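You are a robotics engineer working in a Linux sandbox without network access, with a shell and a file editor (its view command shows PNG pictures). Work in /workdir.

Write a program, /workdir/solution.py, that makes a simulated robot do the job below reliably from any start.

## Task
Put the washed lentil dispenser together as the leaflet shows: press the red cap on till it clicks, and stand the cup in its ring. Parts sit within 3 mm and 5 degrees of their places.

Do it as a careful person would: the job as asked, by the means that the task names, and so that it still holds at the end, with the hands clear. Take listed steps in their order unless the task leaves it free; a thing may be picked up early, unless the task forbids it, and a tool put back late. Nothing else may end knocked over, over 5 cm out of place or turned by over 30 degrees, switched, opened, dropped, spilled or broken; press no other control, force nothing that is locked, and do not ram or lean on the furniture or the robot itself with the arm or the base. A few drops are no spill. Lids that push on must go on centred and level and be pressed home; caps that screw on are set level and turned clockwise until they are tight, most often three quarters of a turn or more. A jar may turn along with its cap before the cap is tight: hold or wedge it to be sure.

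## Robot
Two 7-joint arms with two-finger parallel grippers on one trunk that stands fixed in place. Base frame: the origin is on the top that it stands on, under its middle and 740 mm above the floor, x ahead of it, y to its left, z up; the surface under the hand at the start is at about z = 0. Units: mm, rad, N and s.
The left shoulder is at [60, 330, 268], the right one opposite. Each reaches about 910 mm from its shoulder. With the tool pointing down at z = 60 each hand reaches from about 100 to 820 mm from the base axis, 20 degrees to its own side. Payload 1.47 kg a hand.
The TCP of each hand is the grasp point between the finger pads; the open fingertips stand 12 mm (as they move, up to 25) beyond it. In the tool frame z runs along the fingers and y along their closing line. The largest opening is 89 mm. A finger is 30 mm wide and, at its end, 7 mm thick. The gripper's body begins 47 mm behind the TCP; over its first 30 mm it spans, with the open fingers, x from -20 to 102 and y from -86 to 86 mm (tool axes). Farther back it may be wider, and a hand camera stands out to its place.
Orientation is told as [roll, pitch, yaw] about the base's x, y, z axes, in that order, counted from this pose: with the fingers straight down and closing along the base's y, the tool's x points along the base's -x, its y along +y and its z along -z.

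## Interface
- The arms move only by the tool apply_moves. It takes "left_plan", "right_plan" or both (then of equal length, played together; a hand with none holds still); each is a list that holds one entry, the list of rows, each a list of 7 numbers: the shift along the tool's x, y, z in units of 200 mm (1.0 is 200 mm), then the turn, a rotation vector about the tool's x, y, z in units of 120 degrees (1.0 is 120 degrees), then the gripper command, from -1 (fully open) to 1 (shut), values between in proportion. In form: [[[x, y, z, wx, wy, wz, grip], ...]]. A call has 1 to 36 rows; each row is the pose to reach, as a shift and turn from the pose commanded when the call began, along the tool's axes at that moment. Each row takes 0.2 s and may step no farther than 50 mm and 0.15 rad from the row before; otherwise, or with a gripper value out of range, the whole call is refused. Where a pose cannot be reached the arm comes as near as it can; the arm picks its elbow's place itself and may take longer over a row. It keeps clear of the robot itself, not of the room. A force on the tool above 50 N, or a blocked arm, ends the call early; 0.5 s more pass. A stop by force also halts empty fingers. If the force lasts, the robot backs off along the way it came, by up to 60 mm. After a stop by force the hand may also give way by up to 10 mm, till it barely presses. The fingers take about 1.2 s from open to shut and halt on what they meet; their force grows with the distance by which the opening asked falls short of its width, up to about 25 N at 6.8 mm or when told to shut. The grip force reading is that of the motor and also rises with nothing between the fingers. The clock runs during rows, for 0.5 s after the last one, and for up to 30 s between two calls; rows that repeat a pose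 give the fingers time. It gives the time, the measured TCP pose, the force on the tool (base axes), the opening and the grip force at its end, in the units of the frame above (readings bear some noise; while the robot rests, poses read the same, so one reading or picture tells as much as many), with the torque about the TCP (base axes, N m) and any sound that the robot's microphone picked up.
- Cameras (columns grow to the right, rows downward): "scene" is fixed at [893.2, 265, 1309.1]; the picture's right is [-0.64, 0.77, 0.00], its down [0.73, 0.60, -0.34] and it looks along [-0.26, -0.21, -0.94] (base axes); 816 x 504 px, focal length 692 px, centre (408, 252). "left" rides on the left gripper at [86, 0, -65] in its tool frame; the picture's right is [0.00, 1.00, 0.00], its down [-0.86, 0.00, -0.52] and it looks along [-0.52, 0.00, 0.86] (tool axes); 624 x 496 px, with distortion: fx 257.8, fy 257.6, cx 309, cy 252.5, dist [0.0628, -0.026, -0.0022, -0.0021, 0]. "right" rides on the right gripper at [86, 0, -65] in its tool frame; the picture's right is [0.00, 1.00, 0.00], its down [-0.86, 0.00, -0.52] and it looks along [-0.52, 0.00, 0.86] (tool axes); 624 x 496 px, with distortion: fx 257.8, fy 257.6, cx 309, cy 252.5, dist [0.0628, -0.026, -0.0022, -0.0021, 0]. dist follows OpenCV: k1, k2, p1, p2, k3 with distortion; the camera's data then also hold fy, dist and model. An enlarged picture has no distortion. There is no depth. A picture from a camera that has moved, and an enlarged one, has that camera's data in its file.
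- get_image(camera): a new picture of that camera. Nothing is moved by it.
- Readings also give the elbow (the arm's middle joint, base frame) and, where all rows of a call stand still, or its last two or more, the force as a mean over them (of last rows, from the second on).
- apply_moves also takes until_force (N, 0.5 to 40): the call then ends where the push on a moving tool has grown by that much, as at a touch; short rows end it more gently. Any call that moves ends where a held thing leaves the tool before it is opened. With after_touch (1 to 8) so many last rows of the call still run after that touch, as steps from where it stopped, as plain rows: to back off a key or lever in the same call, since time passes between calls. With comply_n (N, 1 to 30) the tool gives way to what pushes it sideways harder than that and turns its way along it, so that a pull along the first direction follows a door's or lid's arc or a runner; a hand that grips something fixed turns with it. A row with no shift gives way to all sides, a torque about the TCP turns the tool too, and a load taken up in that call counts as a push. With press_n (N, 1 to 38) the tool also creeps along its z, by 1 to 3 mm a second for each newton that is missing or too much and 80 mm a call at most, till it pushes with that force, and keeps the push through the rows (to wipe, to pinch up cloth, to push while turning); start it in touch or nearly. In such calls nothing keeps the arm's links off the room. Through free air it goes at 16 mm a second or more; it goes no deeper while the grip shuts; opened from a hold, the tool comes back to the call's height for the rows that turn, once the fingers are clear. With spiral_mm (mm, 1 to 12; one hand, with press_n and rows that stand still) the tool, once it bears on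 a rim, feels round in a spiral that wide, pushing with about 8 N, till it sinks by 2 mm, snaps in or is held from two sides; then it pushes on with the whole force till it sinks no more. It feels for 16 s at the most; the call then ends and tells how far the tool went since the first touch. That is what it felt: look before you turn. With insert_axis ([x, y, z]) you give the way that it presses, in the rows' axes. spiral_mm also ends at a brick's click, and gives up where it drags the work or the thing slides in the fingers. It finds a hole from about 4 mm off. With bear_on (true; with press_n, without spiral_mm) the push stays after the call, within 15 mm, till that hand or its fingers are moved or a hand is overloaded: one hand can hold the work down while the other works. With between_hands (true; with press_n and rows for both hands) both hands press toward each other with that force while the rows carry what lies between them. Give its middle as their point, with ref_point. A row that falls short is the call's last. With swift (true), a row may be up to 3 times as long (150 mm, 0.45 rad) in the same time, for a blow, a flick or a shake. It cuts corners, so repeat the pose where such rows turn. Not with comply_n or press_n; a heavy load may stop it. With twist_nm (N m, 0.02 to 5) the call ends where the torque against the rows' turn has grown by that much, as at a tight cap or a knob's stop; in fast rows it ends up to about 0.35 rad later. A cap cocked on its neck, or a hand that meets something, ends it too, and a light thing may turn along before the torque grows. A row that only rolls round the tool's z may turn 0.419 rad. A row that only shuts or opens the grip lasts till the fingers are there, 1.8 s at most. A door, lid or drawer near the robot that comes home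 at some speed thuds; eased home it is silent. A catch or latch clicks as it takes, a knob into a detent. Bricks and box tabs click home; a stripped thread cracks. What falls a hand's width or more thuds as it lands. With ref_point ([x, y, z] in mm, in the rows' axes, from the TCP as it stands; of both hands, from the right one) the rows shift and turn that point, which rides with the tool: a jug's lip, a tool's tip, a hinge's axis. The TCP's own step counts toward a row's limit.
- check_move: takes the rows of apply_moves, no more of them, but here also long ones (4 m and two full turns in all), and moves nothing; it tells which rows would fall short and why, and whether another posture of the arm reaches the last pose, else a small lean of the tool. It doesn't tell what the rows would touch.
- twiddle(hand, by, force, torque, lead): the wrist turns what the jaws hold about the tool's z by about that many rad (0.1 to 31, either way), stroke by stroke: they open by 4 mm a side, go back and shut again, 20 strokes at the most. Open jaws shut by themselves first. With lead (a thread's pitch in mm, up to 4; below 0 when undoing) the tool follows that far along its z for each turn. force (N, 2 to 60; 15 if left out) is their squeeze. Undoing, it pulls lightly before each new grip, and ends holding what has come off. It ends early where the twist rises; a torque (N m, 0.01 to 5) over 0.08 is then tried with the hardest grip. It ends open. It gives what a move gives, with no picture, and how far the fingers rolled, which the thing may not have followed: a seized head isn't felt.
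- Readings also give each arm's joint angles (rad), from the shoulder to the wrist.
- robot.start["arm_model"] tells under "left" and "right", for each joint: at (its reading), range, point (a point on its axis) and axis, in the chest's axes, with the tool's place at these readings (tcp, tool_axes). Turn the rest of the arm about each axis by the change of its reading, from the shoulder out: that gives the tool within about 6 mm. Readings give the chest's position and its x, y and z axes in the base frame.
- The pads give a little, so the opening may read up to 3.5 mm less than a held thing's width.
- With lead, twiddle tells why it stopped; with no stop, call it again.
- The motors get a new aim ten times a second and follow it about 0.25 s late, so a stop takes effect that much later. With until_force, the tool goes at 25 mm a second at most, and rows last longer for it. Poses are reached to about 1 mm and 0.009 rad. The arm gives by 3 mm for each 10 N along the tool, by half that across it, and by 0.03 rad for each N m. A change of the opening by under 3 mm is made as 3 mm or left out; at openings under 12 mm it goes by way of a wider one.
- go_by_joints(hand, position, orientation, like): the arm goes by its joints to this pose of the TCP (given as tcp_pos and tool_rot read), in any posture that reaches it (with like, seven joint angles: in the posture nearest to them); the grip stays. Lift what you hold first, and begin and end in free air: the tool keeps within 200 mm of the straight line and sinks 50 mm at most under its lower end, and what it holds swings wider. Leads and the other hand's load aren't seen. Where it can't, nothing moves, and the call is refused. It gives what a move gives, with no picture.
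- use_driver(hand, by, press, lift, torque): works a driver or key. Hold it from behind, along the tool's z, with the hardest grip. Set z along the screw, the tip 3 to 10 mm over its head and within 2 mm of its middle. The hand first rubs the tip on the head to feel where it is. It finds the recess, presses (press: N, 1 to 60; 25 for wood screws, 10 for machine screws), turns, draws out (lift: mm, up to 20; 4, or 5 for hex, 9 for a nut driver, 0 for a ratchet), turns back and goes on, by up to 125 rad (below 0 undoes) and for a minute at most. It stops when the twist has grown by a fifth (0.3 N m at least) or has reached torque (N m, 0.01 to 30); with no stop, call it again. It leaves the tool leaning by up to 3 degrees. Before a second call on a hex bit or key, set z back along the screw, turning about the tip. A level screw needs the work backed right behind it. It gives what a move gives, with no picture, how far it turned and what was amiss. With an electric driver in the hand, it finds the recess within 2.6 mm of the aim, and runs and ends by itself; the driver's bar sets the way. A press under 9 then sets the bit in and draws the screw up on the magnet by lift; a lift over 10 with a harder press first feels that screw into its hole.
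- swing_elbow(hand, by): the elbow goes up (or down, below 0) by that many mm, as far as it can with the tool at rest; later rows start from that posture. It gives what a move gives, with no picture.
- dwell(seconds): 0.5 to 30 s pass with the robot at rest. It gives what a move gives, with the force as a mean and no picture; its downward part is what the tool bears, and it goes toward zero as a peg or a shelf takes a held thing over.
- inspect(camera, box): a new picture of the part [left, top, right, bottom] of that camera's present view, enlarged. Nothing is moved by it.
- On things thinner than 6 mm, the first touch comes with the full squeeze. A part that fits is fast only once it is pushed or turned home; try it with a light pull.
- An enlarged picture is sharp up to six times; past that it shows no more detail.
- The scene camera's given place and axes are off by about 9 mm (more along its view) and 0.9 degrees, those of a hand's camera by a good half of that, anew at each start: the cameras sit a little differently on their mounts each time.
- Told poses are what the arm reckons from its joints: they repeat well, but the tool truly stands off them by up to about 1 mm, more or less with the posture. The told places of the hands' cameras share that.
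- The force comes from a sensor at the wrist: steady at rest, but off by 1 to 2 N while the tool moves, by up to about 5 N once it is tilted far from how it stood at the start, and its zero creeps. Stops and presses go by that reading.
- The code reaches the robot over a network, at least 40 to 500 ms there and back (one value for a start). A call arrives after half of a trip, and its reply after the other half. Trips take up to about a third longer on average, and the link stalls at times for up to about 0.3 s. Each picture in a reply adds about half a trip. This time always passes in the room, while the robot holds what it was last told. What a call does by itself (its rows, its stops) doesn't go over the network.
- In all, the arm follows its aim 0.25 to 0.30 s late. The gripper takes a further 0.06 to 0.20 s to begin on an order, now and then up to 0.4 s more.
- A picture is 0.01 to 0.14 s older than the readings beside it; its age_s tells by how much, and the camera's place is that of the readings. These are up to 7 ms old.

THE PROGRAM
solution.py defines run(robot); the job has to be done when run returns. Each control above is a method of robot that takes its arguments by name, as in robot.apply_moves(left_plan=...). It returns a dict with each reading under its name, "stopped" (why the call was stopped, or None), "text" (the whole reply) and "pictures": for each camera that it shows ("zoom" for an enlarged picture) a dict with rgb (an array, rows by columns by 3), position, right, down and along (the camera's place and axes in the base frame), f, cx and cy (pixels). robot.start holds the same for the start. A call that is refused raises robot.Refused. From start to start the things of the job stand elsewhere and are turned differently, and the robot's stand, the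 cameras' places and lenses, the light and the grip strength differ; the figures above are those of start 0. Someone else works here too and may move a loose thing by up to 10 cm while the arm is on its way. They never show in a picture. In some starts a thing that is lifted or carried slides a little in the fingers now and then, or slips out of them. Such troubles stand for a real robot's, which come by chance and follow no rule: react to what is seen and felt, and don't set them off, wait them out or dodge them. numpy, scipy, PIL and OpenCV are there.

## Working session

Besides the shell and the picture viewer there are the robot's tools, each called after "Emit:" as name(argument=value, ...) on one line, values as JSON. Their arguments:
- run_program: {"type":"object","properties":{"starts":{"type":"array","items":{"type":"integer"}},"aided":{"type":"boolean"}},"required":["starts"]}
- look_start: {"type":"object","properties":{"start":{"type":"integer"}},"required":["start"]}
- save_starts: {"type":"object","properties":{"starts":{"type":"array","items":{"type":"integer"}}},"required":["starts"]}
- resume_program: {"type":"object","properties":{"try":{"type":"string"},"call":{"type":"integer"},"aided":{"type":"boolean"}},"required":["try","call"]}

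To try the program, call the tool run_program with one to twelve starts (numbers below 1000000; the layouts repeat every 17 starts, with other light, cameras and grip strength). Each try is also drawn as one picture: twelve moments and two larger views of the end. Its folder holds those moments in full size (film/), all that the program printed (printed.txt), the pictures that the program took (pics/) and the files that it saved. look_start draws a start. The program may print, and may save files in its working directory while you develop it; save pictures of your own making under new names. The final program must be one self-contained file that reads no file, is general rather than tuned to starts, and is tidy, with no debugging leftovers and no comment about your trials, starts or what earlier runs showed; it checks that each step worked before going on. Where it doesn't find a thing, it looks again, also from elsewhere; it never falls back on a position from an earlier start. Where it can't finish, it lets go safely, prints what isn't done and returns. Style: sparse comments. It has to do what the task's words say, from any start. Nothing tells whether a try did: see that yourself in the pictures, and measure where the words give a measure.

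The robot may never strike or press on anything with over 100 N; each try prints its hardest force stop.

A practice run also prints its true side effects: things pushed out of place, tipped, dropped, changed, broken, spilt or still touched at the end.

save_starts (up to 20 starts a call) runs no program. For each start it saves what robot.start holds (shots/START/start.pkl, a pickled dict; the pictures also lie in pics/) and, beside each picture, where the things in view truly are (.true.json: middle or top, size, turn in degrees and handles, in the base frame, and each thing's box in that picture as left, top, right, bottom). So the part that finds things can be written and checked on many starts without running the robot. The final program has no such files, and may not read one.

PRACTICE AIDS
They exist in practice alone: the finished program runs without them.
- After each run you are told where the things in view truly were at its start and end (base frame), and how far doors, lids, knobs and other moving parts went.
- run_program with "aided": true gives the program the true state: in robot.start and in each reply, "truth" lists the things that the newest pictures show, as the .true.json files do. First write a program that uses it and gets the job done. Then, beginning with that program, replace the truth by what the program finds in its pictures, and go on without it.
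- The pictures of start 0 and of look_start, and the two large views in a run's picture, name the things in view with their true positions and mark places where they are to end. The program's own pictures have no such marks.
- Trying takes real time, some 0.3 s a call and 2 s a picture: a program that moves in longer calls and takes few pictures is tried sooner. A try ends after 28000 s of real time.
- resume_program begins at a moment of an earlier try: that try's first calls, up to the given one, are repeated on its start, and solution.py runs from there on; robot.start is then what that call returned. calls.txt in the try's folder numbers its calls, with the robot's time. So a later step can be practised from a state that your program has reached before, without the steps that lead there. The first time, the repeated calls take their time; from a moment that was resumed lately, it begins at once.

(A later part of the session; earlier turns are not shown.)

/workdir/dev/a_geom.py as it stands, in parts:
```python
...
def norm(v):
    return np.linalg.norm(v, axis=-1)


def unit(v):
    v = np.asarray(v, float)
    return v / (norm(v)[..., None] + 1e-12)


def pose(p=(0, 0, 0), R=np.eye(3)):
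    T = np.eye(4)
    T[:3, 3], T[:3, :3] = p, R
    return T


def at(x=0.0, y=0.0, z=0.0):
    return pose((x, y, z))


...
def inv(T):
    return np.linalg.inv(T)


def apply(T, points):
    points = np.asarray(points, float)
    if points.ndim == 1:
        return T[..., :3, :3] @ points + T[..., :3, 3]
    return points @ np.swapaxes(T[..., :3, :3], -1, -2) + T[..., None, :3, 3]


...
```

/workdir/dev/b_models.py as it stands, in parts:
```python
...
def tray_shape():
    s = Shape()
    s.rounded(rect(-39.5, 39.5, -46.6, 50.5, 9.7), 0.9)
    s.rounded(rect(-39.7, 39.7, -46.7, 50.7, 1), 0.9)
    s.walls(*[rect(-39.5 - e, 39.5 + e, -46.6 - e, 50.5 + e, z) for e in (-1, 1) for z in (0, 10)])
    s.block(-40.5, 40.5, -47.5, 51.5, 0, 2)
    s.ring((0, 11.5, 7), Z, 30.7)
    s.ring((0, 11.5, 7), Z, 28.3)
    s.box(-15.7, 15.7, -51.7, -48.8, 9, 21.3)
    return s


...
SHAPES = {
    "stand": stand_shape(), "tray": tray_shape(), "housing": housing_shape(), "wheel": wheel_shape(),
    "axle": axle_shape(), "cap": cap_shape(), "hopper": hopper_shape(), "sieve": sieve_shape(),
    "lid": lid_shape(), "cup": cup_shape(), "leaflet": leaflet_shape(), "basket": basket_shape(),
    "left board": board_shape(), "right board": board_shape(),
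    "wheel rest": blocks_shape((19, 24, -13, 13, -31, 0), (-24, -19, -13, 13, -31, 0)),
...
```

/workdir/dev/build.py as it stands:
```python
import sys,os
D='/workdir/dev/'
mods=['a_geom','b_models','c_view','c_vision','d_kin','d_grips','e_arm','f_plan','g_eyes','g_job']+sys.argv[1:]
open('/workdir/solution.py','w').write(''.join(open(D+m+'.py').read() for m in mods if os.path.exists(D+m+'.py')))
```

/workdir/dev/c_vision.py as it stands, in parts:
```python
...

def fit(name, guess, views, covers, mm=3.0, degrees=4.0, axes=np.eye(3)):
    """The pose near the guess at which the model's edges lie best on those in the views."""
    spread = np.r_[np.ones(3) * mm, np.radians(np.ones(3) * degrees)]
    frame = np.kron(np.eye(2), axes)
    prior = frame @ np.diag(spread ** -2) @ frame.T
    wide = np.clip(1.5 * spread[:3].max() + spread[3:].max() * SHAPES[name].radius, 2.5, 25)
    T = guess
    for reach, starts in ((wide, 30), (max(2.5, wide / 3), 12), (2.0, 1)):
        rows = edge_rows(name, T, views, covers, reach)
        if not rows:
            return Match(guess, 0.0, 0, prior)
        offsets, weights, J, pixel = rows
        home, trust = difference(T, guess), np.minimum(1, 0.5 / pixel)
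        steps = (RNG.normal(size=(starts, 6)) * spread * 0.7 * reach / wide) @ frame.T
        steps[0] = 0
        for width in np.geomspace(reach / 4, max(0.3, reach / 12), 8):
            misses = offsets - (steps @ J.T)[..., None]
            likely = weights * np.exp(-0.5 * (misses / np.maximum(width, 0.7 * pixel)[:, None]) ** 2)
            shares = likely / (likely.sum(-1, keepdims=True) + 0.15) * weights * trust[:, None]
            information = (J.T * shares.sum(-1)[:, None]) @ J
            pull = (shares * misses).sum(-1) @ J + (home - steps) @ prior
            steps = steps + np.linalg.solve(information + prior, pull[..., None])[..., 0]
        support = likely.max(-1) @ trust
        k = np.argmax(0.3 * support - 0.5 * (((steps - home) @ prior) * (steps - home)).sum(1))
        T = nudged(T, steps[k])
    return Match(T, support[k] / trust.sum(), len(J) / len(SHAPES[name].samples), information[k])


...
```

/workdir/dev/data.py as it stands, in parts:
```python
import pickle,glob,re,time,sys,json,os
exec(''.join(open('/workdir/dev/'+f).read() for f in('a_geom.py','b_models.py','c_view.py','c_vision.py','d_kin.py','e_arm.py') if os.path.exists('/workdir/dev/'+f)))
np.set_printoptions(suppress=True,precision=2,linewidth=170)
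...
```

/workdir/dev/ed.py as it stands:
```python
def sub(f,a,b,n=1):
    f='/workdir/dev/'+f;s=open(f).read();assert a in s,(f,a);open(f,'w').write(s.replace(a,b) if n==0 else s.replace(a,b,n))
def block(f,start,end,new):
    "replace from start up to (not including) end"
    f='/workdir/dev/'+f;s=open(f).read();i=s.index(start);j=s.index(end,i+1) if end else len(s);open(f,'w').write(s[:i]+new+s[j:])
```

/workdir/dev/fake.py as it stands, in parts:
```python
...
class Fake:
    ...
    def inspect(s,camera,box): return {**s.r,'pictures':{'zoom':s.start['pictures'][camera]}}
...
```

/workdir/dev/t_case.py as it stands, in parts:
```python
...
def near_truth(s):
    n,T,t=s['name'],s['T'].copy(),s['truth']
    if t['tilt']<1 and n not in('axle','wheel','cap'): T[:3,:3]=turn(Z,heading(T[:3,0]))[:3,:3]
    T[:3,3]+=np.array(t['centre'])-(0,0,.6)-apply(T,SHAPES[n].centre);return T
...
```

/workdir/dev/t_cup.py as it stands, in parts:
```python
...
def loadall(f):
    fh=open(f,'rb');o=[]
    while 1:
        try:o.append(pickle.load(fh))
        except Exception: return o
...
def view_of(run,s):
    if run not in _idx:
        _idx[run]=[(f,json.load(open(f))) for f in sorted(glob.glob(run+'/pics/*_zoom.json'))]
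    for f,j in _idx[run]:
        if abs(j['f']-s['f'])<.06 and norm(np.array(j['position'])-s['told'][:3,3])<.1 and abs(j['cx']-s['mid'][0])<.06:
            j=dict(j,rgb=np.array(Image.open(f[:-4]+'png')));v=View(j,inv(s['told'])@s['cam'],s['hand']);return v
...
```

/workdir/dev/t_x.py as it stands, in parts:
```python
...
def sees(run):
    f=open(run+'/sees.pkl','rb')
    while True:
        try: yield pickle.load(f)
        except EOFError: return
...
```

View /tmp/m.jpg

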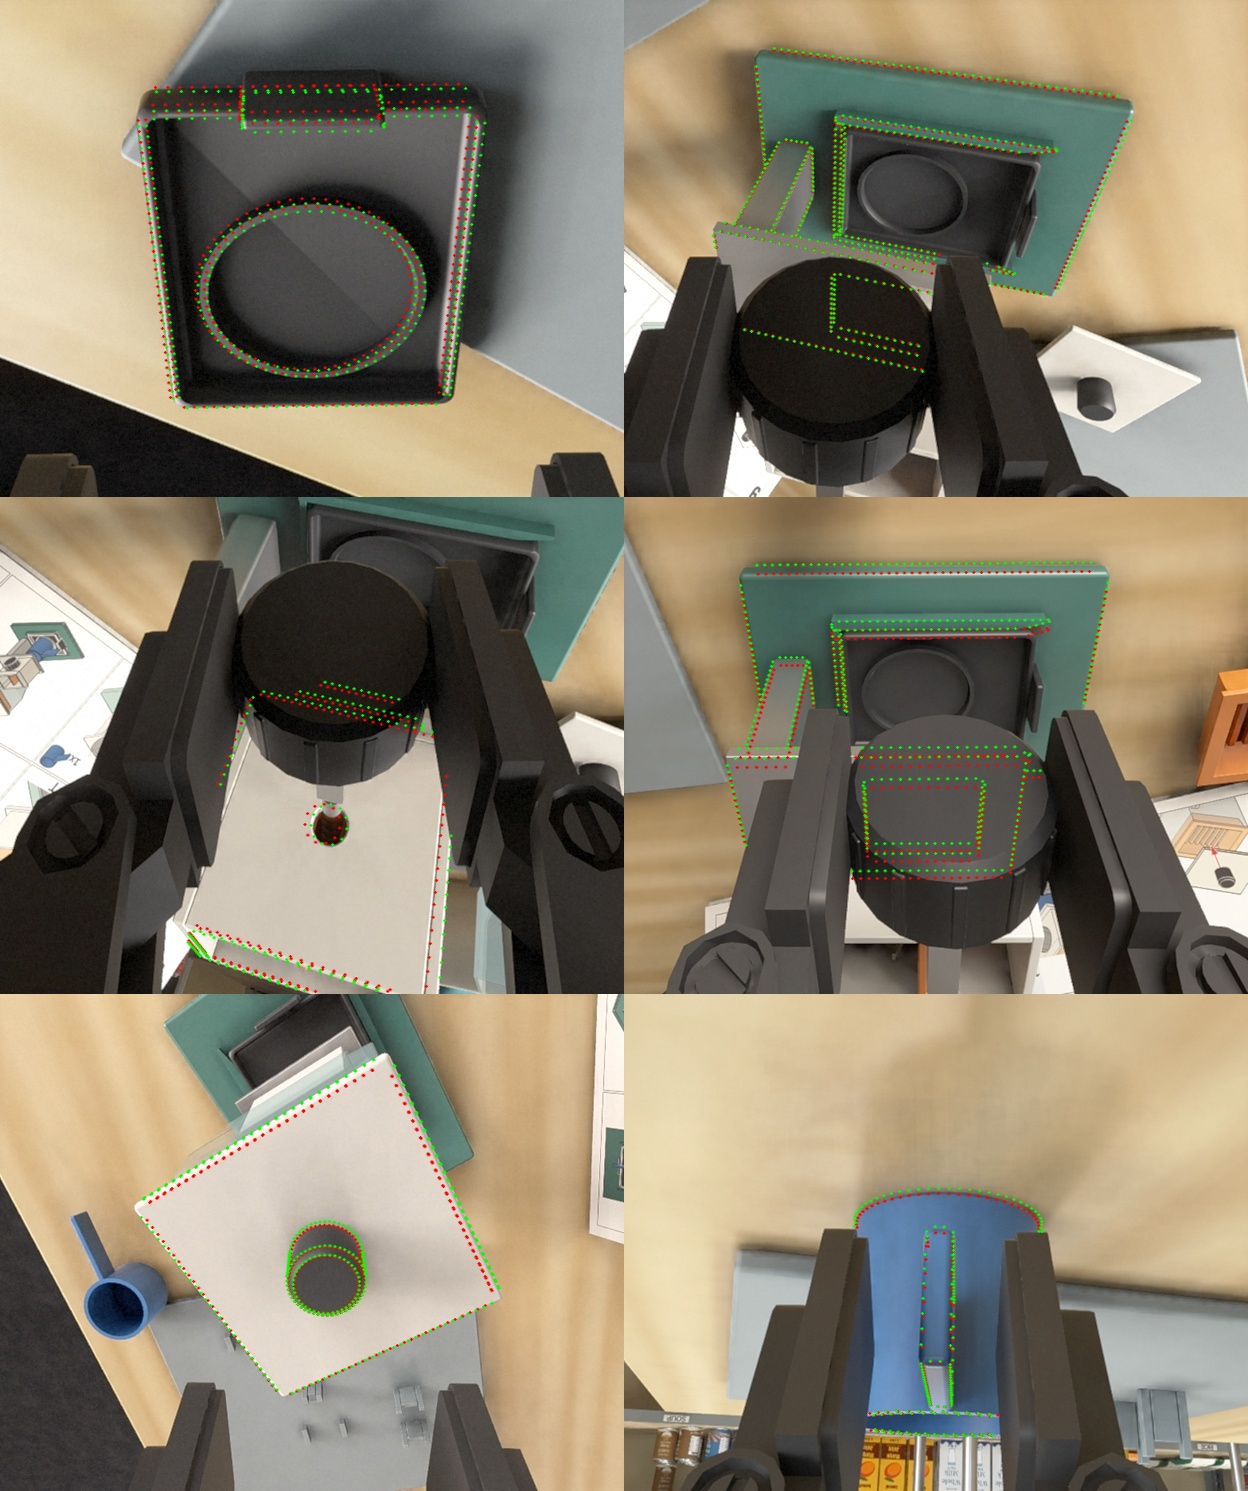

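```bash
cd /workdir/dev; export OMP_NUM_THREADS=1 OPENBLAS_NUM_THREADS=1; cat > t_bench.py <<'E'
from t_case import *
def seqs():
    out=[]
    for run in sorted(glob.glob('/workdir/runs/03[789]_*')):
        ss=loadall(run+'/sees.pkl')
        for k in range(len(ss)-4):
            q=ss[k:k+5]
            if all(s['name']==q[0]['name'] and s['truth'] for s in q) and [s['held'] for s in q]==[False]*4+[True] and norm(np.array(q[0]['truth']['centre'])-q[3]['truth']['centre'])<1.5:
                out.append((run,q))
    return out
if __name__=='__main__':
    Q=seqs();print(len(Q));names=sys.argv[1].split(',')
    R=collections.defaultdict(list);t0=time.time()
    for run,q in Q:
        n=q[0]['name']
        if n not in names: continue
        vs=[view_of(run,s) for s in q[:4]]
        if any(v is None for v in vs): continue
        c=np.array(q[0]['truth']['centre'])-(0,0,.6)
        e=lambda T:norm(apply(T,SHAPES[n].centre)-c)
        for i in(0,1,2,3): R[n,'log%d'%i].append(e(q[i]['T']))
        cov=q[0]['covers']
        T=q[0]['T']
        for i in(1,2):
            T=fit(n,T,vs[:i+1],cov,4,4).T;R[n,'multi%d'%i].append(e(T))
        R[n,'last tight'].append(e(fit(n,T,vs[3:],cov,.7,.7).T))
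        R[n,'multi3'].append(e(fit(n,T,vs,cov,2,2).T))
    for k in R: print(k,len(R[k]),np.percentile(R[k],[50,80,95,100]).round(1))
    print(time.time()-t0)
E
python t_bench.py tray,lid,cup,hopper
```

```text
285
('tray', 'log0') 38 [2.  3.1 3.9 4.8]
('tray', 'log1') 38 [2.2 2.8 4.  4.2]
('tray', 'log2') 38 [1.5 2.1 3.  5. ]
('tray', 'log3') 38 [1.4 2.  3.  4.7]
('tray', 'multi1') 38 [1.8 2.7 3.3 4.2]
('tray', 'multi2') 38 [1.5 2.1 2.6 3.4]
('tray', 'last tight') 38 [1.4 1.9 2.6 3.1]
('tray', 'multi3') 38 [1.4 1.9 2.4 2.8]
('hopper', 'log0') 26 [0.8 1.1 1.5 1.8]
('hopper', 'log1') 26 [0.8 1.2 1.5 1.8]
('hopper', 'log2') 26 [0.9 1.3 1.6 2.1]
('hopper', 'log3') 26 [0.9 1.3 1.5 2. ]
('hopper', 'multi1') 26 [0.8 1.2 1.4 1.8]
('hopper', 'multi2') 26 [0.8 1.1 1.5 2. ]
('hopper', 'last tight') 26 [0.9 1.2 1.5 2. ]
('hopper', 'multi3') 26 [0.8 1.2 1.4 2. ]
('lid', 'log0') 27 [1.1 1.6 3.9 5.9]
('lid', 'log1') 27 [1.1 1.5 2.5 6.3]
('lid', 'log2') 27 [1.1 1.6 2.7 5.3]
('lid', 'log3') 27 [1.1 1.8 2.5 4.3]
('lid', 'multi1') 27 [1.  1.4 2.3 6.1]
('lid', 'multi2') 27 [1.  1.4 1.9 2.3]
('lid', 'last tight') 27 [1.  1.6 2.  2.3]
('lid', 'multi3') 27 [1.  1.4 2.  2.3]
('cup', 'log0') 42 [1.8 2.5 3.  3.6]
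('cup', 'log1') 42 [2.1 2.8 3.3 4.3]
('cup', 'log2') 42 [2.5 3.2 3.7 5. ]
('cup', 'log3') 42 [2.6 3.2 4.2 5. ]
('cup', 'multi1') 42 [1.6 2.  2.4 3. ]
('cup', 'multi2') 42 [1.4 1.9 2.2 2.6]
('cup', 'last tight') 42 [1.6 2.2 2.5 3.4]
('cup', 'multi3') 42 [1.5 1.8 2.3 2.6]
50.30224132537842
```

```bash
cd /workdir/dev; export OMP_NUM_THREADS=1 OPENBLAS_NUM_THREADS=1; cat > t_bench2.py <<'E'
from t_bench import *
import inspect
src=inspect.getsource(S.fit).replace('def fit(','def fitk(K,').replace('np.diag(spread ** -2)','np.diag(K*spread ** -2)')
exec(src,S.__dict__);fitk=S.fitk
if __name__=='__main__':
    Q=seqs();names=sys.argv[1].split(',')
    R=collections.defaultdict(list);t0=time.time()
    mount=pose((86,0,-65),np.array([[0,1,0],[-.857,0,-.515],[-.515,0,.857]]).T)
    for run,q in Q:
        n=q[0]['name']
        if n not in names: continue
        vs=[view_of(run,s) for s in q]
        if any(v is None for v in vs): continue
        e=lambda T,k=0:norm(apply(T,SHAPES[n].centre)-np.array(q[k]['truth']['centre'])+(0,0,.6))
        cov=q[0]['covers']
        T=fit(n,q[2]['T'],vs[:4],cov,4,4).T
        G=q[4]['told']@inv(q[3]['told'])@T
        if e(q[4]['T'],4)>7: continue
        R[n,'log'].append(e(q[4]['T'],4));R[n,'guess'].append(e(G,4))
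        axes=(q[4]['told']@inv(mount))[:3,:3]
        for K in(1,4,15,50):
            R[n,K].append(e(fitk(K,n,G,vs[4:],q[4]['covers'],np.array([2.5,1.25,2.5]),np.array([1.5,4,1.5]),axes).T,4))
    for k in R: print(k,len(R[k]),np.percentile(R[k],[50,80,95,100]).round(1))
    print(time.time()-t0)
E
python t_bench2.py tray,lid,cup,hopper,axle,cap,wheel,housing,sieve
```

```text
('tray', 'log') 38 [1.4 2.  2.8 3. ]
('tray', 'guess') 38 [1.5 1.9 2.8 5.9]
('tray', 1) 38 [1.5 2.1 2.6 2.9]
('tray', 4) 38 [1.4 1.7 2.4 2.4]
('tray', 15) 38 [1.4 1.8 2.4 5. ]
('tray', 50) 38 [1.4 1.8 2.3 5.3]
('housing', 'log') 27 [1.4 1.8 1.9 2.2]
('housing', 'guess') 27 [1.2 1.5 1.9 2.2]
('housing', 1) 27 [1.4 1.8 1.9 2.2]
('housing', 4) 27 [1.3 1.8 1.9 2.2]
('housing', 15) 27 [1.3 1.7 1.9 2.2]
('housing', 50) 27 [1.3 1.7 1.9 2.2]
('wheel', 'log') 27 [1.2 1.7 2.2 2.4]
('wheel', 'guess') 27 [1.  1.5 1.7 5.1]
('wheel', 1) 27 [1.2 1.6 2.2 2.4]
('wheel', 4) 27 [1.2 1.5 2.1 2.2]
('wheel', 15) 27 [1.1 1.6 2.  3.7]
('wheel', 50) 27 [1.1 1.4 2.  4.3]
('axle', 'log') 31 [1.3 1.7 2.1 2.4]
('axle', 'guess') 31 [2.  2.7 3.7 4.9]
('axle', 1) 31 [1.3 1.7 2.  2.3]
('axle', 4) 31 [1.4 1.7 1.9 2.2]
('axle', 15) 31 [1.5 1.8 1.9 2. ]
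('axle', 50) 31 [1.7 2.2 3.  3.7]
('cap', 'log') 39 [1.3 1.7 2.2 2.3]
('cap', 'guess') 39 [1.5 2.1 3.6 5.5]
('cap', 1) 39 [1.3 1.8 2.1 2.3]
('cap', 4) 39 [1.4 1.8 2.1 2.3]
('cap', 15) 39 [1.4 2.1 2.7 5.3]
('cap', 50) 39 [1.5 2.1 3.3 5.5]
('hopper', 'log') 26 [1.  1.4 1.7 1.8]
('hopper', 'guess') 26 [0.8 1.2 1.8 2.3]
('hopper', 1) 26 [1.  1.4 1.7 1.7]
('hopper', 4) 26 [1.  1.4 1.7 1.7]
('hopper', 15) 26 [1.  1.2 1.6 1.8]
('hopper', 50) 26 [0.9 1.1 1.5 2. ]
('sieve', 'log') 28 [1.1 1.5 1.8 1.9]
('sieve', 'guess') 28 [1.1 1.4 1.8 2.3]
('sieve', 1) 28 [1.1 1.5 1.8 1.9]
('sieve', 4) 28 [1.1 1.6 1.8 1.8]
('sieve', 15) 28 [1.1 1.5 1.9 2.1]
('sieve', 50) 28 [1.1 1.4 1.8 2.2]
('lid', 'log') 27 [1.4 2.  2.7 2.9]
('lid', 'guess') 27 [1.2 1.7 2.3 4.3]
('lid', 1) 27 [1.1 1.6 2.2 2.8]
('lid', 4) 27 [1.1 1.8 2.  2.2]
('lid', 15) 27 [1.1 1.8 2.  3.5]
('lid', 50) 27 [1.1 1.8 2.1 3.7]
('cup', 'log') 41 [1.8 2.5 3.3 3.7]
('cup', 'guess') 41 [1.3 1.8 2.  2.6]
('cup', 1) 41 [1.6 2.2 3.3 4.2]
('cup', 4) 41 [1.6 2.  3.1 3.6]
('cup', 15) 41 [1.5 2.  2.7 3.6]
('cup', 50) 41 [1.4 1.9 2.5 3.1]
83.58870720863342
```

```bash
cd /workdir/dev; export OMP_NUM_THREADS=1 OPENBLAS_NUM_THREADS=1; cat > t_bench3.py <<'E'
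from t_bench2 import *
rg=np.random.default_rng(0)
R=collections.defaultdict(list);t0=time.time();ratios=collections.defaultdict(list)
for run in sorted(glob.glob('/workdir/runs/03[789]_*')):
    ss=loadall(run+'/sees.pkl');cnt=collections.Counter((s['n'],s['name']) for s in ss)
    for i,s in enumerate(ss):
        n=s['name']
        if not s['truth'] or s['held'] or s['q']<.3 or not ss[i-1]['held']: continue
        stage=ss[i-1]['name']
        if n=='stand' and ss[i-1]['n']!=s['n'] and s['cam'][2,3]>200 and stage in('axle','wheel','cap','hopper','cup'): pass
        elif n=='housing' and stage in('axle','cap'): pass
        else: continue
        v=view_of(run,s)
        if v is None: continue
        G=near_truth(s);c=apply(G,SHAPES[n].centre);e=lambda T:norm(apply(T,SHAPES[n].centre)-c)
        cov=s['covers']
        g=at(*rg.normal(0,.7,2),rg.normal(0,.3))@G
        if n=='stand':
            for case,g in(('stay',g),('move',at(*4*unit(rg.normal(size=2)),0)@G)):
                loose=fitk(1,n,g,[v],cov,(5,5,.7),(.1,.1,3))
                if loose.seen<.15: continue
                l4=fitk(4,n,g,[v],cov,(5,5,.7),(.1,.1,3));tight=fitk(4,n,g,[v],cov,(.7,.7,.4),(.1,.1,.5))
                key=(stage=='axle',case)
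                R[key,'guess'].append(e(g));R[key,'loose'].append(e(loose.T));R[key,'loose4'].append(e(l4.T));R[key,'tight'].append(e(tight.T))
                for r in(1.15,1.3): R[key,r].append(e(l4.T if l4.quality>r*tight.quality else tight.T))
        else:
            for K in(1,4,15):
                m=fitk(K,n,g,[v],cov,(1.5,1.5,.4),(.3,.3,1.5))
                if m.seen>.07:
                    held=ss[i-1];off=apply(held['T'],SHAPES[stage].centre)-held['truth']['centre']+(0,0,.6)
                    d=np.abs((apply(m.T,(27,0,48))-apply(G,(27,0,48))-off)@G[:3,:3])
                    R[stage,n,K,'along'].append(d[0]);R[stage,n,K,'across'].append(norm(d[1:]))
for k in R: print(k,len(R[k]),np.percentile(R[k],[50,80,95,100]).round(1))
print(time.time()-t0)
E
python t_bench3.py
```

```text
((False, 'stay'), 'guess') 103 [0.8 1.2 1.7 2.1]
((False, 'stay'), 'loose') 103 [1.1 1.5 1.9 2.6]
((False, 'stay'), 'loose4') 103 [1.  1.5 2.  3.8]
((False, 'stay'), 'tight') 103 [0.8 1.2 1.5 2.8]
((False, 'stay'), 1.15) 103 [0.8 1.2 1.6 3.8]
((False, 'stay'), 1.3) 103 [0.8 1.2 1.5 2.2]
((False, 'move'), 'guess') 103 [4. 4. 4. 4.]
((False, 'move'), 'loose') 103 [1.1 1.5 2.  5. ]
((False, 'move'), 'loose4') 103 [1.  1.4 2.  3.8]
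((False, 'move'), 'tight') 103 [3.7 4.1 4.6 5. ]
((False, 'move'), 1.15) 103 [1.  1.4 2.2 5. ]
((False, 'move'), 1.3) 103 [1.1 1.9 3.7 5. ]
((True, 'stay'), 'guess') 27 [1.  1.3 1.7 1.8]
((True, 'stay'), 'loose') 27 [1.3 2.2 5.2 6.3]
((True, 'stay'), 'loose4') 27 [1.1 1.9 2.7 6.5]
((True, 'stay'), 'tight') 27 [0.7 1.2 1.5 2. ]
((True, 'stay'), 1.15) 27 [0.9 1.6 2.2 2.2]
((True, 'stay'), 1.3) 27 [0.8 1.4 2.1 2.2]
((True, 'move'), 'guess') 27 [4. 4. 4. 4.]
((True, 'move'), 'loose') 27 [1.3 2.2 5.4 6.3]
((True, 'move'), 'loose4') 27 [1.1 2.  5.1 6.4]
((True, 'move'), 'tight') 27 [3.8 4.1 4.6 4.9]
((True, 'move'), 1.15) 27 [1.1 2.  5.3 6.4]
((True, 'move'), 1.3) 27 [1.1 2.2 3.4 6.1]
('axle', 'housing', 1, 'along') 104 [0.8 1.3 2.  2.8]
('axle', 'housing', 1, 'across') 104 [0.7 1.  1.5 2. ]
('axle', 'housing', 4, 'along') 105 [0.9 1.4 2.1 2.5]
('axle', 'housing', 4, 'across') 105 [0.8 1.3 2.2 3.7]
('axle', 'housing', 15, 'along') 105 [0.9 1.5 2.  2.5]
('axle', 'housing', 15, 'across') 105 [0.9 1.7 2.3 3.5]
('cap', 'housing', 1, 'along') 59 [0.9 1.6 2.4 3.1]
('cap', 'housing', 1, 'across') 59 [0.9 1.5 1.7 2.5]
('cap', 'housing', 4, 'along') 59 [0.8 1.2 1.8 2.3]
('cap', 'housing', 4, 'across') 59 [1.  1.6 2.1 2.4]
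('cap', 'housing', 15, 'along') 59 [0.7 1.2 1.6 2. ]
('cap', 'housing', 15, 'across') 59 [1.1 1.8 2.2 2.5]
50.444979667663574
```

```bash
cd /workdir/dev; export OMP_NUM_THREADS=1 OPENBLAS_NUM_THREADS=1; cat > t_bench4.py <<'E'
from t_bench import *
import inspect
src=inspect.getsource(S.tray_shape)
Q=[(run,q,[view_of(run,s) for s in q]) for run,q in seqs() if q[0]['name']=='tray']
for old,new in [('','')]+[('-51.7, -48.8, 9, 21.3',x) for x in ('-51.7, -48.8, 2, 21.3','-51.7, -48.8, 3.5, 21.3','-51.7, -48.8, 5, 21.3','-51.7, -48.8, 0.5, 21.3','-51.7, -48, 2, 21.3','-51.2, -48.3, 2, 21.3','-51.7, -48.8, 2, 22')]:
    exec(src.replace(old,new) if old else src,S.__dict__);SHAPES['tray']=S.tray_shape();R=collections.defaultdict(list)
    for run,q,vs in Q:
        c=np.array(q[0]['truth']['centre'])-(0,0,.6);e=lambda T:norm(apply(T,SHAPES['tray'].centre)-c)
        for i in(0,2):
            m=fit('tray',q[3]['T'],[vs[i]],q[0]['covers'],4,4);R['q'].append(m.quality);R['e'].append(e(m.T))
        m=fit('tray',q[3]['T'],vs[:4],q[0]['covers'],4,4);R['mq'].append(m.quality);R['me'].append(e(m.T))
    print(new,'%.3f %.3f'%(np.mean(R['q']),np.mean(R['mq'])),np.percentile(R['e'],[50,80,95,100]).round(1),np.percentile(R['me'],[50,80,95,100]).round(1),flush=True)
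E
python t_bench4.py
```

```text
 0.513 0.484 [1.7 2.5 3.4 4.1] [1.4 1.9 2.4 2.8]
-51.7, -48.8, 2, 21.3 0.524 0.495 [1.8 2.6 3.6 4.8] [1.4 1.9 2.4 2.8]
-51.7, -48.8, 3.5, 21.3 0.528 0.495 [1.7 2.6 3.9 4.6] [1.4 1.9 2.4 2.8]
-51.7, -48.8, 5, 21.3 0.523 0.490 [1.8 2.6 3.6 4.7] [1.4 1.9 2.4 2.8]
-51.7, -48.8, 0.5, 21.3 0.535 0.500 [1.8 2.6 3.7 4.8] [1.5 1.9 2.4 2.8]
-51.7, -48, 2, 21.3 0.515 0.482 [1.9 2.9 3.5 4.3] [1.4 2.  2.5 2.8]
-51.2, -48.3, 2, 21.3 0.510 0.481 [1.7 2.6 3.4 4.5] [1.4 1.9 2.6 2.8]
-51.7, -48.8, 2, 22 0.514 0.484 [2.1 3.1 3.8 5.1] [1.7 2.2 2.6 2.8]
```

```bash
cd /workdir/dev; W=150 ./lg 039_start48 95 215 | grep -v slides; echo; W=150 ./lg 039_start49 226 258
```

```text
95   move right 12 {'until_force': 6} -> 656.8,-388.1,45.7 F -0.1,0.5,0.1 gap 50.0 
97 see tray  q 0.43 seen 0.38 d 0.3,1.1,-0.8|-0.3,0.3,-0.1 err -0.1,-1.2,0.3 y 3.9/4 t 1.0/0
98   move right 1 {} -> 656.9,-388,45.9 F 0.6,0.3,0.7 gap 32.0 
102 see tray held q 0.40 seen 0.23 d 0.1,0.7,-0.1|-0.2,0.9,-1 err 0.6,-0.8,-0.2 y 2.9/3 t 0.0/0
106 see tray held q 0.44 seen 0.23 d 0.4,0.2,-0.7|0.6,1,0.1 err 0.9,1.4,-0.6 y 59.2/60 t 3.9/5
107 see stand  q 0.69 seen 0.11 d -0.6,1.7,0.1|0,0,0 err -1.1,1.2,-0.8 y 59.3/60 t 0.2/0
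110 see tray held q 0.44 seen 0.22 d -0.5,0.2,0.5|-0.4,-0.6,-0.4 err 0.7,1.7,-0.3 y 58.9/60 t 5.4/6
110 see stand  q 0.68 seen 0.12 d -0.6,1.8,0.1|0,0,0 err -1.1,1.2,-0.7 y 59.4/60 t 0.2/0
111   move right 10 {'until_force': 8} -> 634,-48.8,65.5 F -0.5,0.4,0.9 gap 32.0 
113 see tray held q 0.42 seen 0.24 d -0.6,0.3,1.3|0.6,1.1,0.1 err 1,1.8,-1.1 y 59.8/60 t 3.0/4
113 see stand  q 0.34 seen 0.11 d -0.2,1.9,0.5|0,0,0.2 err -0.6,1.3,-0.4 y 59.6/60 t 0.2/0
118 see tray held q 0.42 seen 0.23 d -1.2,0.3,2.2|1.6,2.4,0.1 err 1.5,1.9,-0.8 y 58.8/60 t 3.0/4
118 see stand  q 0.36 seen 0.11 d 0.2,1.4,0.4|0,0,0.2 err -0.3,0.8,-0.4 y 59.6/60 t 0.2/0
123 see tray held q 0.30 seen 0.23 d 0.2,0.1,0.6|0.3,0.6,-0.2 err 2.8,1,-4.1 y 59.3/60 t 7.2/5
124 see_held SETBACK the tray has slid in the fingers
124 PRINT Setback: the tray has slid in the fingers.
126   move right 20 {'until_force': 12} -> 633.6,-48.4,183.1 F -0.1,0.1,-0.3 gap 32.0 
127   move right 1 {'until_force': 12} -> 634.2,-48.2,178.9 F 0,0,-0.4 gap 32.0 
130 see tray held q 0.43 seen 0.23 d 1,-0.9,1.2|0,-0.4,-0.6 err 2.6,-0.3,0.5 y 58.6/60 t 5.2/6
131 see stand  q 0.66 seen 0.09 d -0.5,1.7,0|0,0,0 err -1,1.2,-0.9 y 59.4/60 t 0.2/0
134 see tray held q 0.46 seen 0.23 d -0.2,0.1,0.2|-0.4,-0.4,-0.2 err 1.9,0,0.6 y 59.4/61 t 5.6/6
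134 see stand  q 0.68 seen 0.10 d -0.5,1.6,0.1|0,0,0 err -1,1,-0.8 y 59.4/60 t 0.2/0
135   move right 10 {'until_force': 8} -> 631.4,-45.4,65.3 F 0.5,0.2,1.1 gap 32.0 
137 see tray held q 0.37 seen 0.25 d -0.1,-0.2,1|0.6,0.8,-0.2 err 2.6,-0.2,0.4 y 59.4/61 t 3.1/4
137 see stand  q 0.33 seen 0.11 d 0.4,1.4,0.3|0,0,0.2 err -0.1,0.8,-0.6 y 59.5/60 t 0.2/0
142 see tray held q 0.31 seen 0.23 d 0.1,0,0.3|-0.9,-0.9,0.3 err 2.9,0.2,-2.4 y 60.1/61 t 7.2/4
142 see stand  q 0.30 seen 0.10 d 0.1,2,0.5|0,0,0 err -0.3,1.4,-0.4 y 59.4/60 t 0.2/0
143   move right 1 {'until_force': 7} -> 630.4,-46.1,64.2 F -0.1,0.3,-0.5 gap 32.0 
147 see tray held q 0.32 seen 0.22 d 0.3,-0.4,0.1|-0.8,-1.1,-0.2 err 2.8,0.1,-2.5 y 58.4/60 t 4.7/1
147 see stand  q 0.30 seen 0.10 d -0.1,1.9,0.3|0,0,-0.3 err -0.6,1.3,-0.6 y 59.0/60 t 0.2/0
151   move right 36 {'until_force': 10} -> 631.1,-47.2,53.2 F -0.2,-0.3,1 gap 32.0 
152   move right 22 {'until_force': 8, 'comply_n': 3} -> 556.7,-0.8,52.3 F 2.9,2.2,-0.7 gap 32.0 
153   move right 6 {'until_force': 5} -> 546.4,5.1,52.7 F 2.9,2.8,-0.8 gap 32.0 
155   move right 2 {'until_force': 4} -> 548,4.8,51.7 F -1.1,-0.6,2.6 gap 32.0 
155 entered tray [1.9 2.7 1.7]
159   move right 1 {} -> 547.5,5,51.6 F 0.2,0.1,0.1 gap 50.0 
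169 see stand  q 0.44 seen 0.87 d 0.3,0.3,0|0,0.1,-0.1 err -0.2,-0.2,-0.9 y 59.3/60 t 0.3/0
169 see stand  q 0.44 seen 0.87 d 0,0,0|0,0,0 err -0.2,-0.2,-0.9 y 59.3/60 t 0.3/0
169 see tray  q 0.36 seen 1.07 d -4.2,2.9,-0.1|1.9,3,1.3 err -0.7,2.7,-3.2 y 60.3/61 t 4.0/4
169 confirm tray 1.7,8.4,1.4|3.7,-0.5,1 axis 1.7,-2.8
169 confirm SETBACK the tray is not home
169 PRINT Setback: the tray is not home.
172 see tray  q 0.51 seen 0.47 d 0.8,-1.9,3.5|0,0.7,0 err 0.3,0.8,0.3 y 60.3/61 t 4.6/4
175 see tray  q 0.49 seen 0.59 d 0.2,0.1,-0.1|-0.1,0.1,0 err 0.5,0.9,0.2 y 60.3/61 t 4.6/4
178 see tray  q 0.44 seen 0.51 d 0.3,-0.1,-0.5|-0.2,-0.2,0 err 0.8,0.8,-0.3 y 60.3/61 t 4.4/4
182   move right 12 {'until_force': 6} -> 554.8,2.6,47.8 F -0.1,0,0.5 gap 50.0 
184 see tray  q 0.55 seen 0.38 d -0.2,0.1,0.6|-0.5,-0.7,-0.2 err 0.4,0.9,0.3 y 60.1/61 t 3.6/4
185   move right 1 {} -> 554.5,1.7,47.9 F 0,-0.3,0.7 gap 32.0 
188 see tray held q 0.45 seen 0.22 d 0.1,0.2,-0.4|0.1,-0.1,0.4 err 0.6,0.9,0.2 y 60.5/61 t 3.5/4
189 see stand  q 0.65 seen 0.04 d 0.1,0.3,0|0,0,0 err 0,0.1,-0.9 y 59.3/60 t 0.3/0
190   move right 2 {'until_force': 7} -> 638,-51.1,60.8 F 0,-0.1,-0.5 gap 32.0 
194 see tray held q 0.45 seen 0.22 d 0.4,0.1,-0.4|0,0,0.7 err 0.7,0.9,0.3 y 59.6/59 t 4.3/4
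194 see stand  q 0.39 seen 0.11 d 0.1,1.5,0|0,0,-0.5 err 0,1.2,-0.8 y 58.8/60 t 0.4/0
198   move right 36 {'until_force': 10} -> 637.5,-51.6,49.9 F -0.3,-0.3,0.9 gap 32.0 
199   move right 22 {'until_force': 8, 'comply_n': 3} -> 562.4,-6,50 F 1.1,1.3,0.2 gap 32.0 
200   move right 6 {'until_force': 5} -> 556.1,-2.4,51.2 F 0.9,0.4,0.3 gap 32.0 stopped in row 6 (right hand): the force on the tool changed by as muc
201   move right 3 {'until_force': 5} -> 556.5,-2.2,50.3 F 1.3,0.5,0.2 gap 32.0 stopped in row 3 (right hand): the force on the tool changed by as muc
203   move right 2 {'until_force': 4} -> 556.6,-2.3,49.5 F 0.4,0,1.1 gap 32.0 stopped in row 2 (right hand): the force on the tool changed by as much 
203 entered tray [ 0.7 -0.8  1.5]
204   move right 1 {} -> 556.5,-2.3,49.4 F -0.1,-0.1,0.3 gap 50.0 
214 see stand  q 0.45 seen 0.89 d -0.1,0,-0.1|0,0,0 err -0.2,-0.2,-1 y 59.3/60 t 0.3/0
214 see stand  q 0.45 seen 0.89 d 0,0,0|0,0,0 err -0.2,-0.2,-1 y 59.3/60 t 0.3/0
214 see tray  q 0.35 seen 1.02 d -0.5,-0.6,-1.6|-0.7,-0.8,-0.3 err -0.5,0,-0.6 y 58.8/59 t 0.8/0
214 confirm tray -0.1,-0.8,0.1|-1.1,-0.1,-0.5 axis -0.1,-12
214 STATE ['tray'] ('tray',)
214 PLAN housing 0.7 left cost 0.7 grip [ 0.   0.  77.9] z [ 0.  0. -1.] lean 3 DOWN None

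228 see axle held q 0.74 seen 0.48 d -0.7,-0.2,-0.4|-0.1,-0.1,0 err -0.8,0.7,-0.1 y -8.3/-81 t 0.5/90
229 see stand  q 0.55 seen 0.17 d -4.1,1.2,0|0,0,0 err -6,0.5,0.4 y -8.6/-8 t 0.2/0
232 see axle held q 0.70 seen 0.48 d -0.1,-0.2,0.1|0,0,-0.1 err -0.7,-0.1,-0.1 y -8.4/-92 t 0.1/90
232 see housing  q 0.64 seen 0.23 d 2.1,-0.4,-0.3|0.1,0.1,-0.2 err -3.1,0.6,-0.6 y -8.5/172 t 0.4/0
233   move left 6 {'until_force': 8} -> 563.2,37.5,151.8 F -0.4,-0.1,0.3 gap 38.0 
235 see axle held q 0.77 seen 0.48 d 0,-0.2,0.1|0,0,-0.1 err -1.3,0.3,0.4 y -8.4/-81 t 0.6/90
235 see housing  q 0.70 seen 0.06 d 1.1,-0.5,-0.1|0,0.1,0.2 err -4.1,0.5,-0.4 y -8.1/172 t 0.4/0
236   move left 1 {'until_force': 7} -> 563.2,38,152.3 F 0.2,0.1,-0.1 gap 38.0 
240 see axle held q 0.78 seen 0.49 d 0,-0.2,0.3|-0.1,0.1,-0.1 err -1.1,0,0.6 y -8.3/63 t 3.0/90
240 see housing  q 0.64 seen 0.06 d 1.2,-0.7,-0.1|0,0.1,0.2 err -4,0.3,-0.4 y -8.1/172 t 0.4/0
244 see axle held q 0.77 seen 0.48 d 0.1,-0.4,0|0,0.1,0 err -1,0.4,-0.2 y -8.3/63 t 3.0/90
244 see housing  q 0.64 seen 0.06 d 1.3,-0.7,-0.2|0,0.1,0.2 err -3.8,0.3,-0.4 y -8.1/172 t 0.4/0
245   move left 36 {'until_force': 4} -> 493,48.4,152.6 F -0.2,-0.3,0.3 gap 38.0 
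251 entered axle [ 4.3 -0.1  1.2]
252   move left 1 {} -> 492.6,47.9,153.5 F -0.2,-0.4,1 gap 56.4 
257 see stand  q 0.68 seen 0.12 d 4.8,-0.9,0|0,0,0 err -1.1,-0.4,0.4 y -8.6/-8 t 0.3/0
258 see housing  q 0.62 seen 0.36 d 0.9,-0.3,0.1|0,0.1,0.4 err -4.2,0.8,-0.2 y -7.9/172 t 0.3/0
258 see axle  q 0.58 seen 0.44 d 0.8,-0.1,-0.7|-0.4,-3,0.1 err -0.1,0.4,-1.1 y -8.1/-98 t 2.9/90
258 confirm axle 4.1,-0.2,0.4|0.2,-3.2,-0.2 axis 32.8,0.3
258 confirm SETBACK the axle is not home
258 PRINT Setback: the axle is not home.
```

```bash
cd /workdir/dev; export OMP_NUM_THREADS=1 OPENBLAS_NUM_THREADS=1; cat > _e.py <<'E'
from ed import *
sub('b_models.py','-51.7, -48.8, 9, 21.3','-51.7, -48.8, 0.5, 21.3')
E
python _e.py; python build.py; cat > t_bench5.py <<'E'
from t_bench2 import *
R=collections.defaultdict(list);t0=time.time()
mount=pose((86,0,-65),np.array([[0,1,0],[-.857,0,-.515],[-.515,0,.857]]).T)
for run in sorted(glob.glob('/workdir/runs/03[789]_*')):
    ss=loadall(run+'/sees.pkl');base=None
    for i,s in enumerate(ss[:-1]):
        n=s['name']
        if not s['held'] or not s['truth'] or n not in sys.argv[1].split(','): continue
        if ss[i+1]['n']!=s['n']: base=s;continue
        if base is None or base['name']!=n or s['q']<.25: continue
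        v=view_of(run,s)
        if v is None: continue
        c=np.array(s['truth']['centre'])-(0,0,.6);e=lambda T:norm(apply(T,SHAPES[n].centre)-c)
        G=s['told']@inv(base['told'])@base['T'];axes=(s['told']@inv(mount))[:3,:3]
        slid=e(G)>3.5
        R[n,slid,'guess'].append(e(G))
        mm,dg=np.array([[5,2.5,5],[3,8,3]])
        for K,sh in((1,.3),(4,.3),(1,.15),(16,.3)):
            R[n,slid,K,sh].append(e(fitk(K,n,G,[v],s['covers'],sh*mm,sh*dg,axes).T))
for k in R: print(k,len(R[k]),np.percentile(R[k],[50,80,95,100]).round(1))
print(time.time()-t0)
E
python t_bench5.py tray,cup,lid
```

```text
('tray', np.False_, 'guess') 88 [1.9 2.7 3.3 3.5]
('tray', np.False_, 1, 0.3) 88 [1.8 2.5 3.1 3.5]
('tray', np.False_, 4, 0.3) 88 [1.8 2.6 3.  3.4]
('tray', np.False_, 1, 0.15) 88 [1.8 2.6 3.  3.4]
('tray', np.False_, 16, 0.3) 88 [1.9 2.6 3.2 3.4]
('tray', np.True_, 'guess') 47 [ 10.4  18.9  94.8 103.4]
('tray', np.True_, 1, 0.3) 47 [  9.   19.4  92.6 103.3]
('tray', np.True_, 4, 0.3) 47 [ 10.3  19.3  94.6 103.6]
('tray', np.True_, 1, 0.15) 47 [ 10.3  19.   94.7 103.6]
('tray', np.True_, 16, 0.3) 47 [ 10.5  19.   94.7 103.5]
('lid', np.False_, 'guess') 65 [1.3 2.1 3.  3.4]
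('lid', np.False_, 1, 0.3) 65 [1.3 2.  3.  3.5]
('lid', np.False_, 4, 0.3) 65 [1.3 2.  3.1 3.5]
('lid', np.False_, 1, 0.15) 65 [1.3 2.  3.1 3.5]
('lid', np.False_, 16, 0.3) 65 [1.4 2.1 3.1 3.5]
('cup', np.False_, 'guess') 86 [1.9 2.6 3.  3.5]
('cup', np.False_, 1, 0.3) 86 [1.8 2.8 3.  3.6]
('cup', np.False_, 4, 0.3) 86 [1.8 2.7 3.  3.3]
('cup', np.False_, 1, 0.15) 86 [1.8 2.7 3.  3.3]
('cup', np.False_, 16, 0.3) 86 [1.9 2.6 3.  3.4]
('lid', np.True_, 'guess') 5 [4.1 4.4 4.5 4.5]
('lid', np.True_, 1, 0.3) 5 [3.5 3.6 3.7 3.7]
('lid', np.True_, 4, 0.3) 5 [3.8 4.3 5.7 6.1]
('lid', np.True_, 1, 0.15) 5 [3.8 4.3 5.7 6.1]
('lid', np.True_, 16, 0.3) 5 [3.9 4.3 5.3 5.6]
34.67647385597229
```

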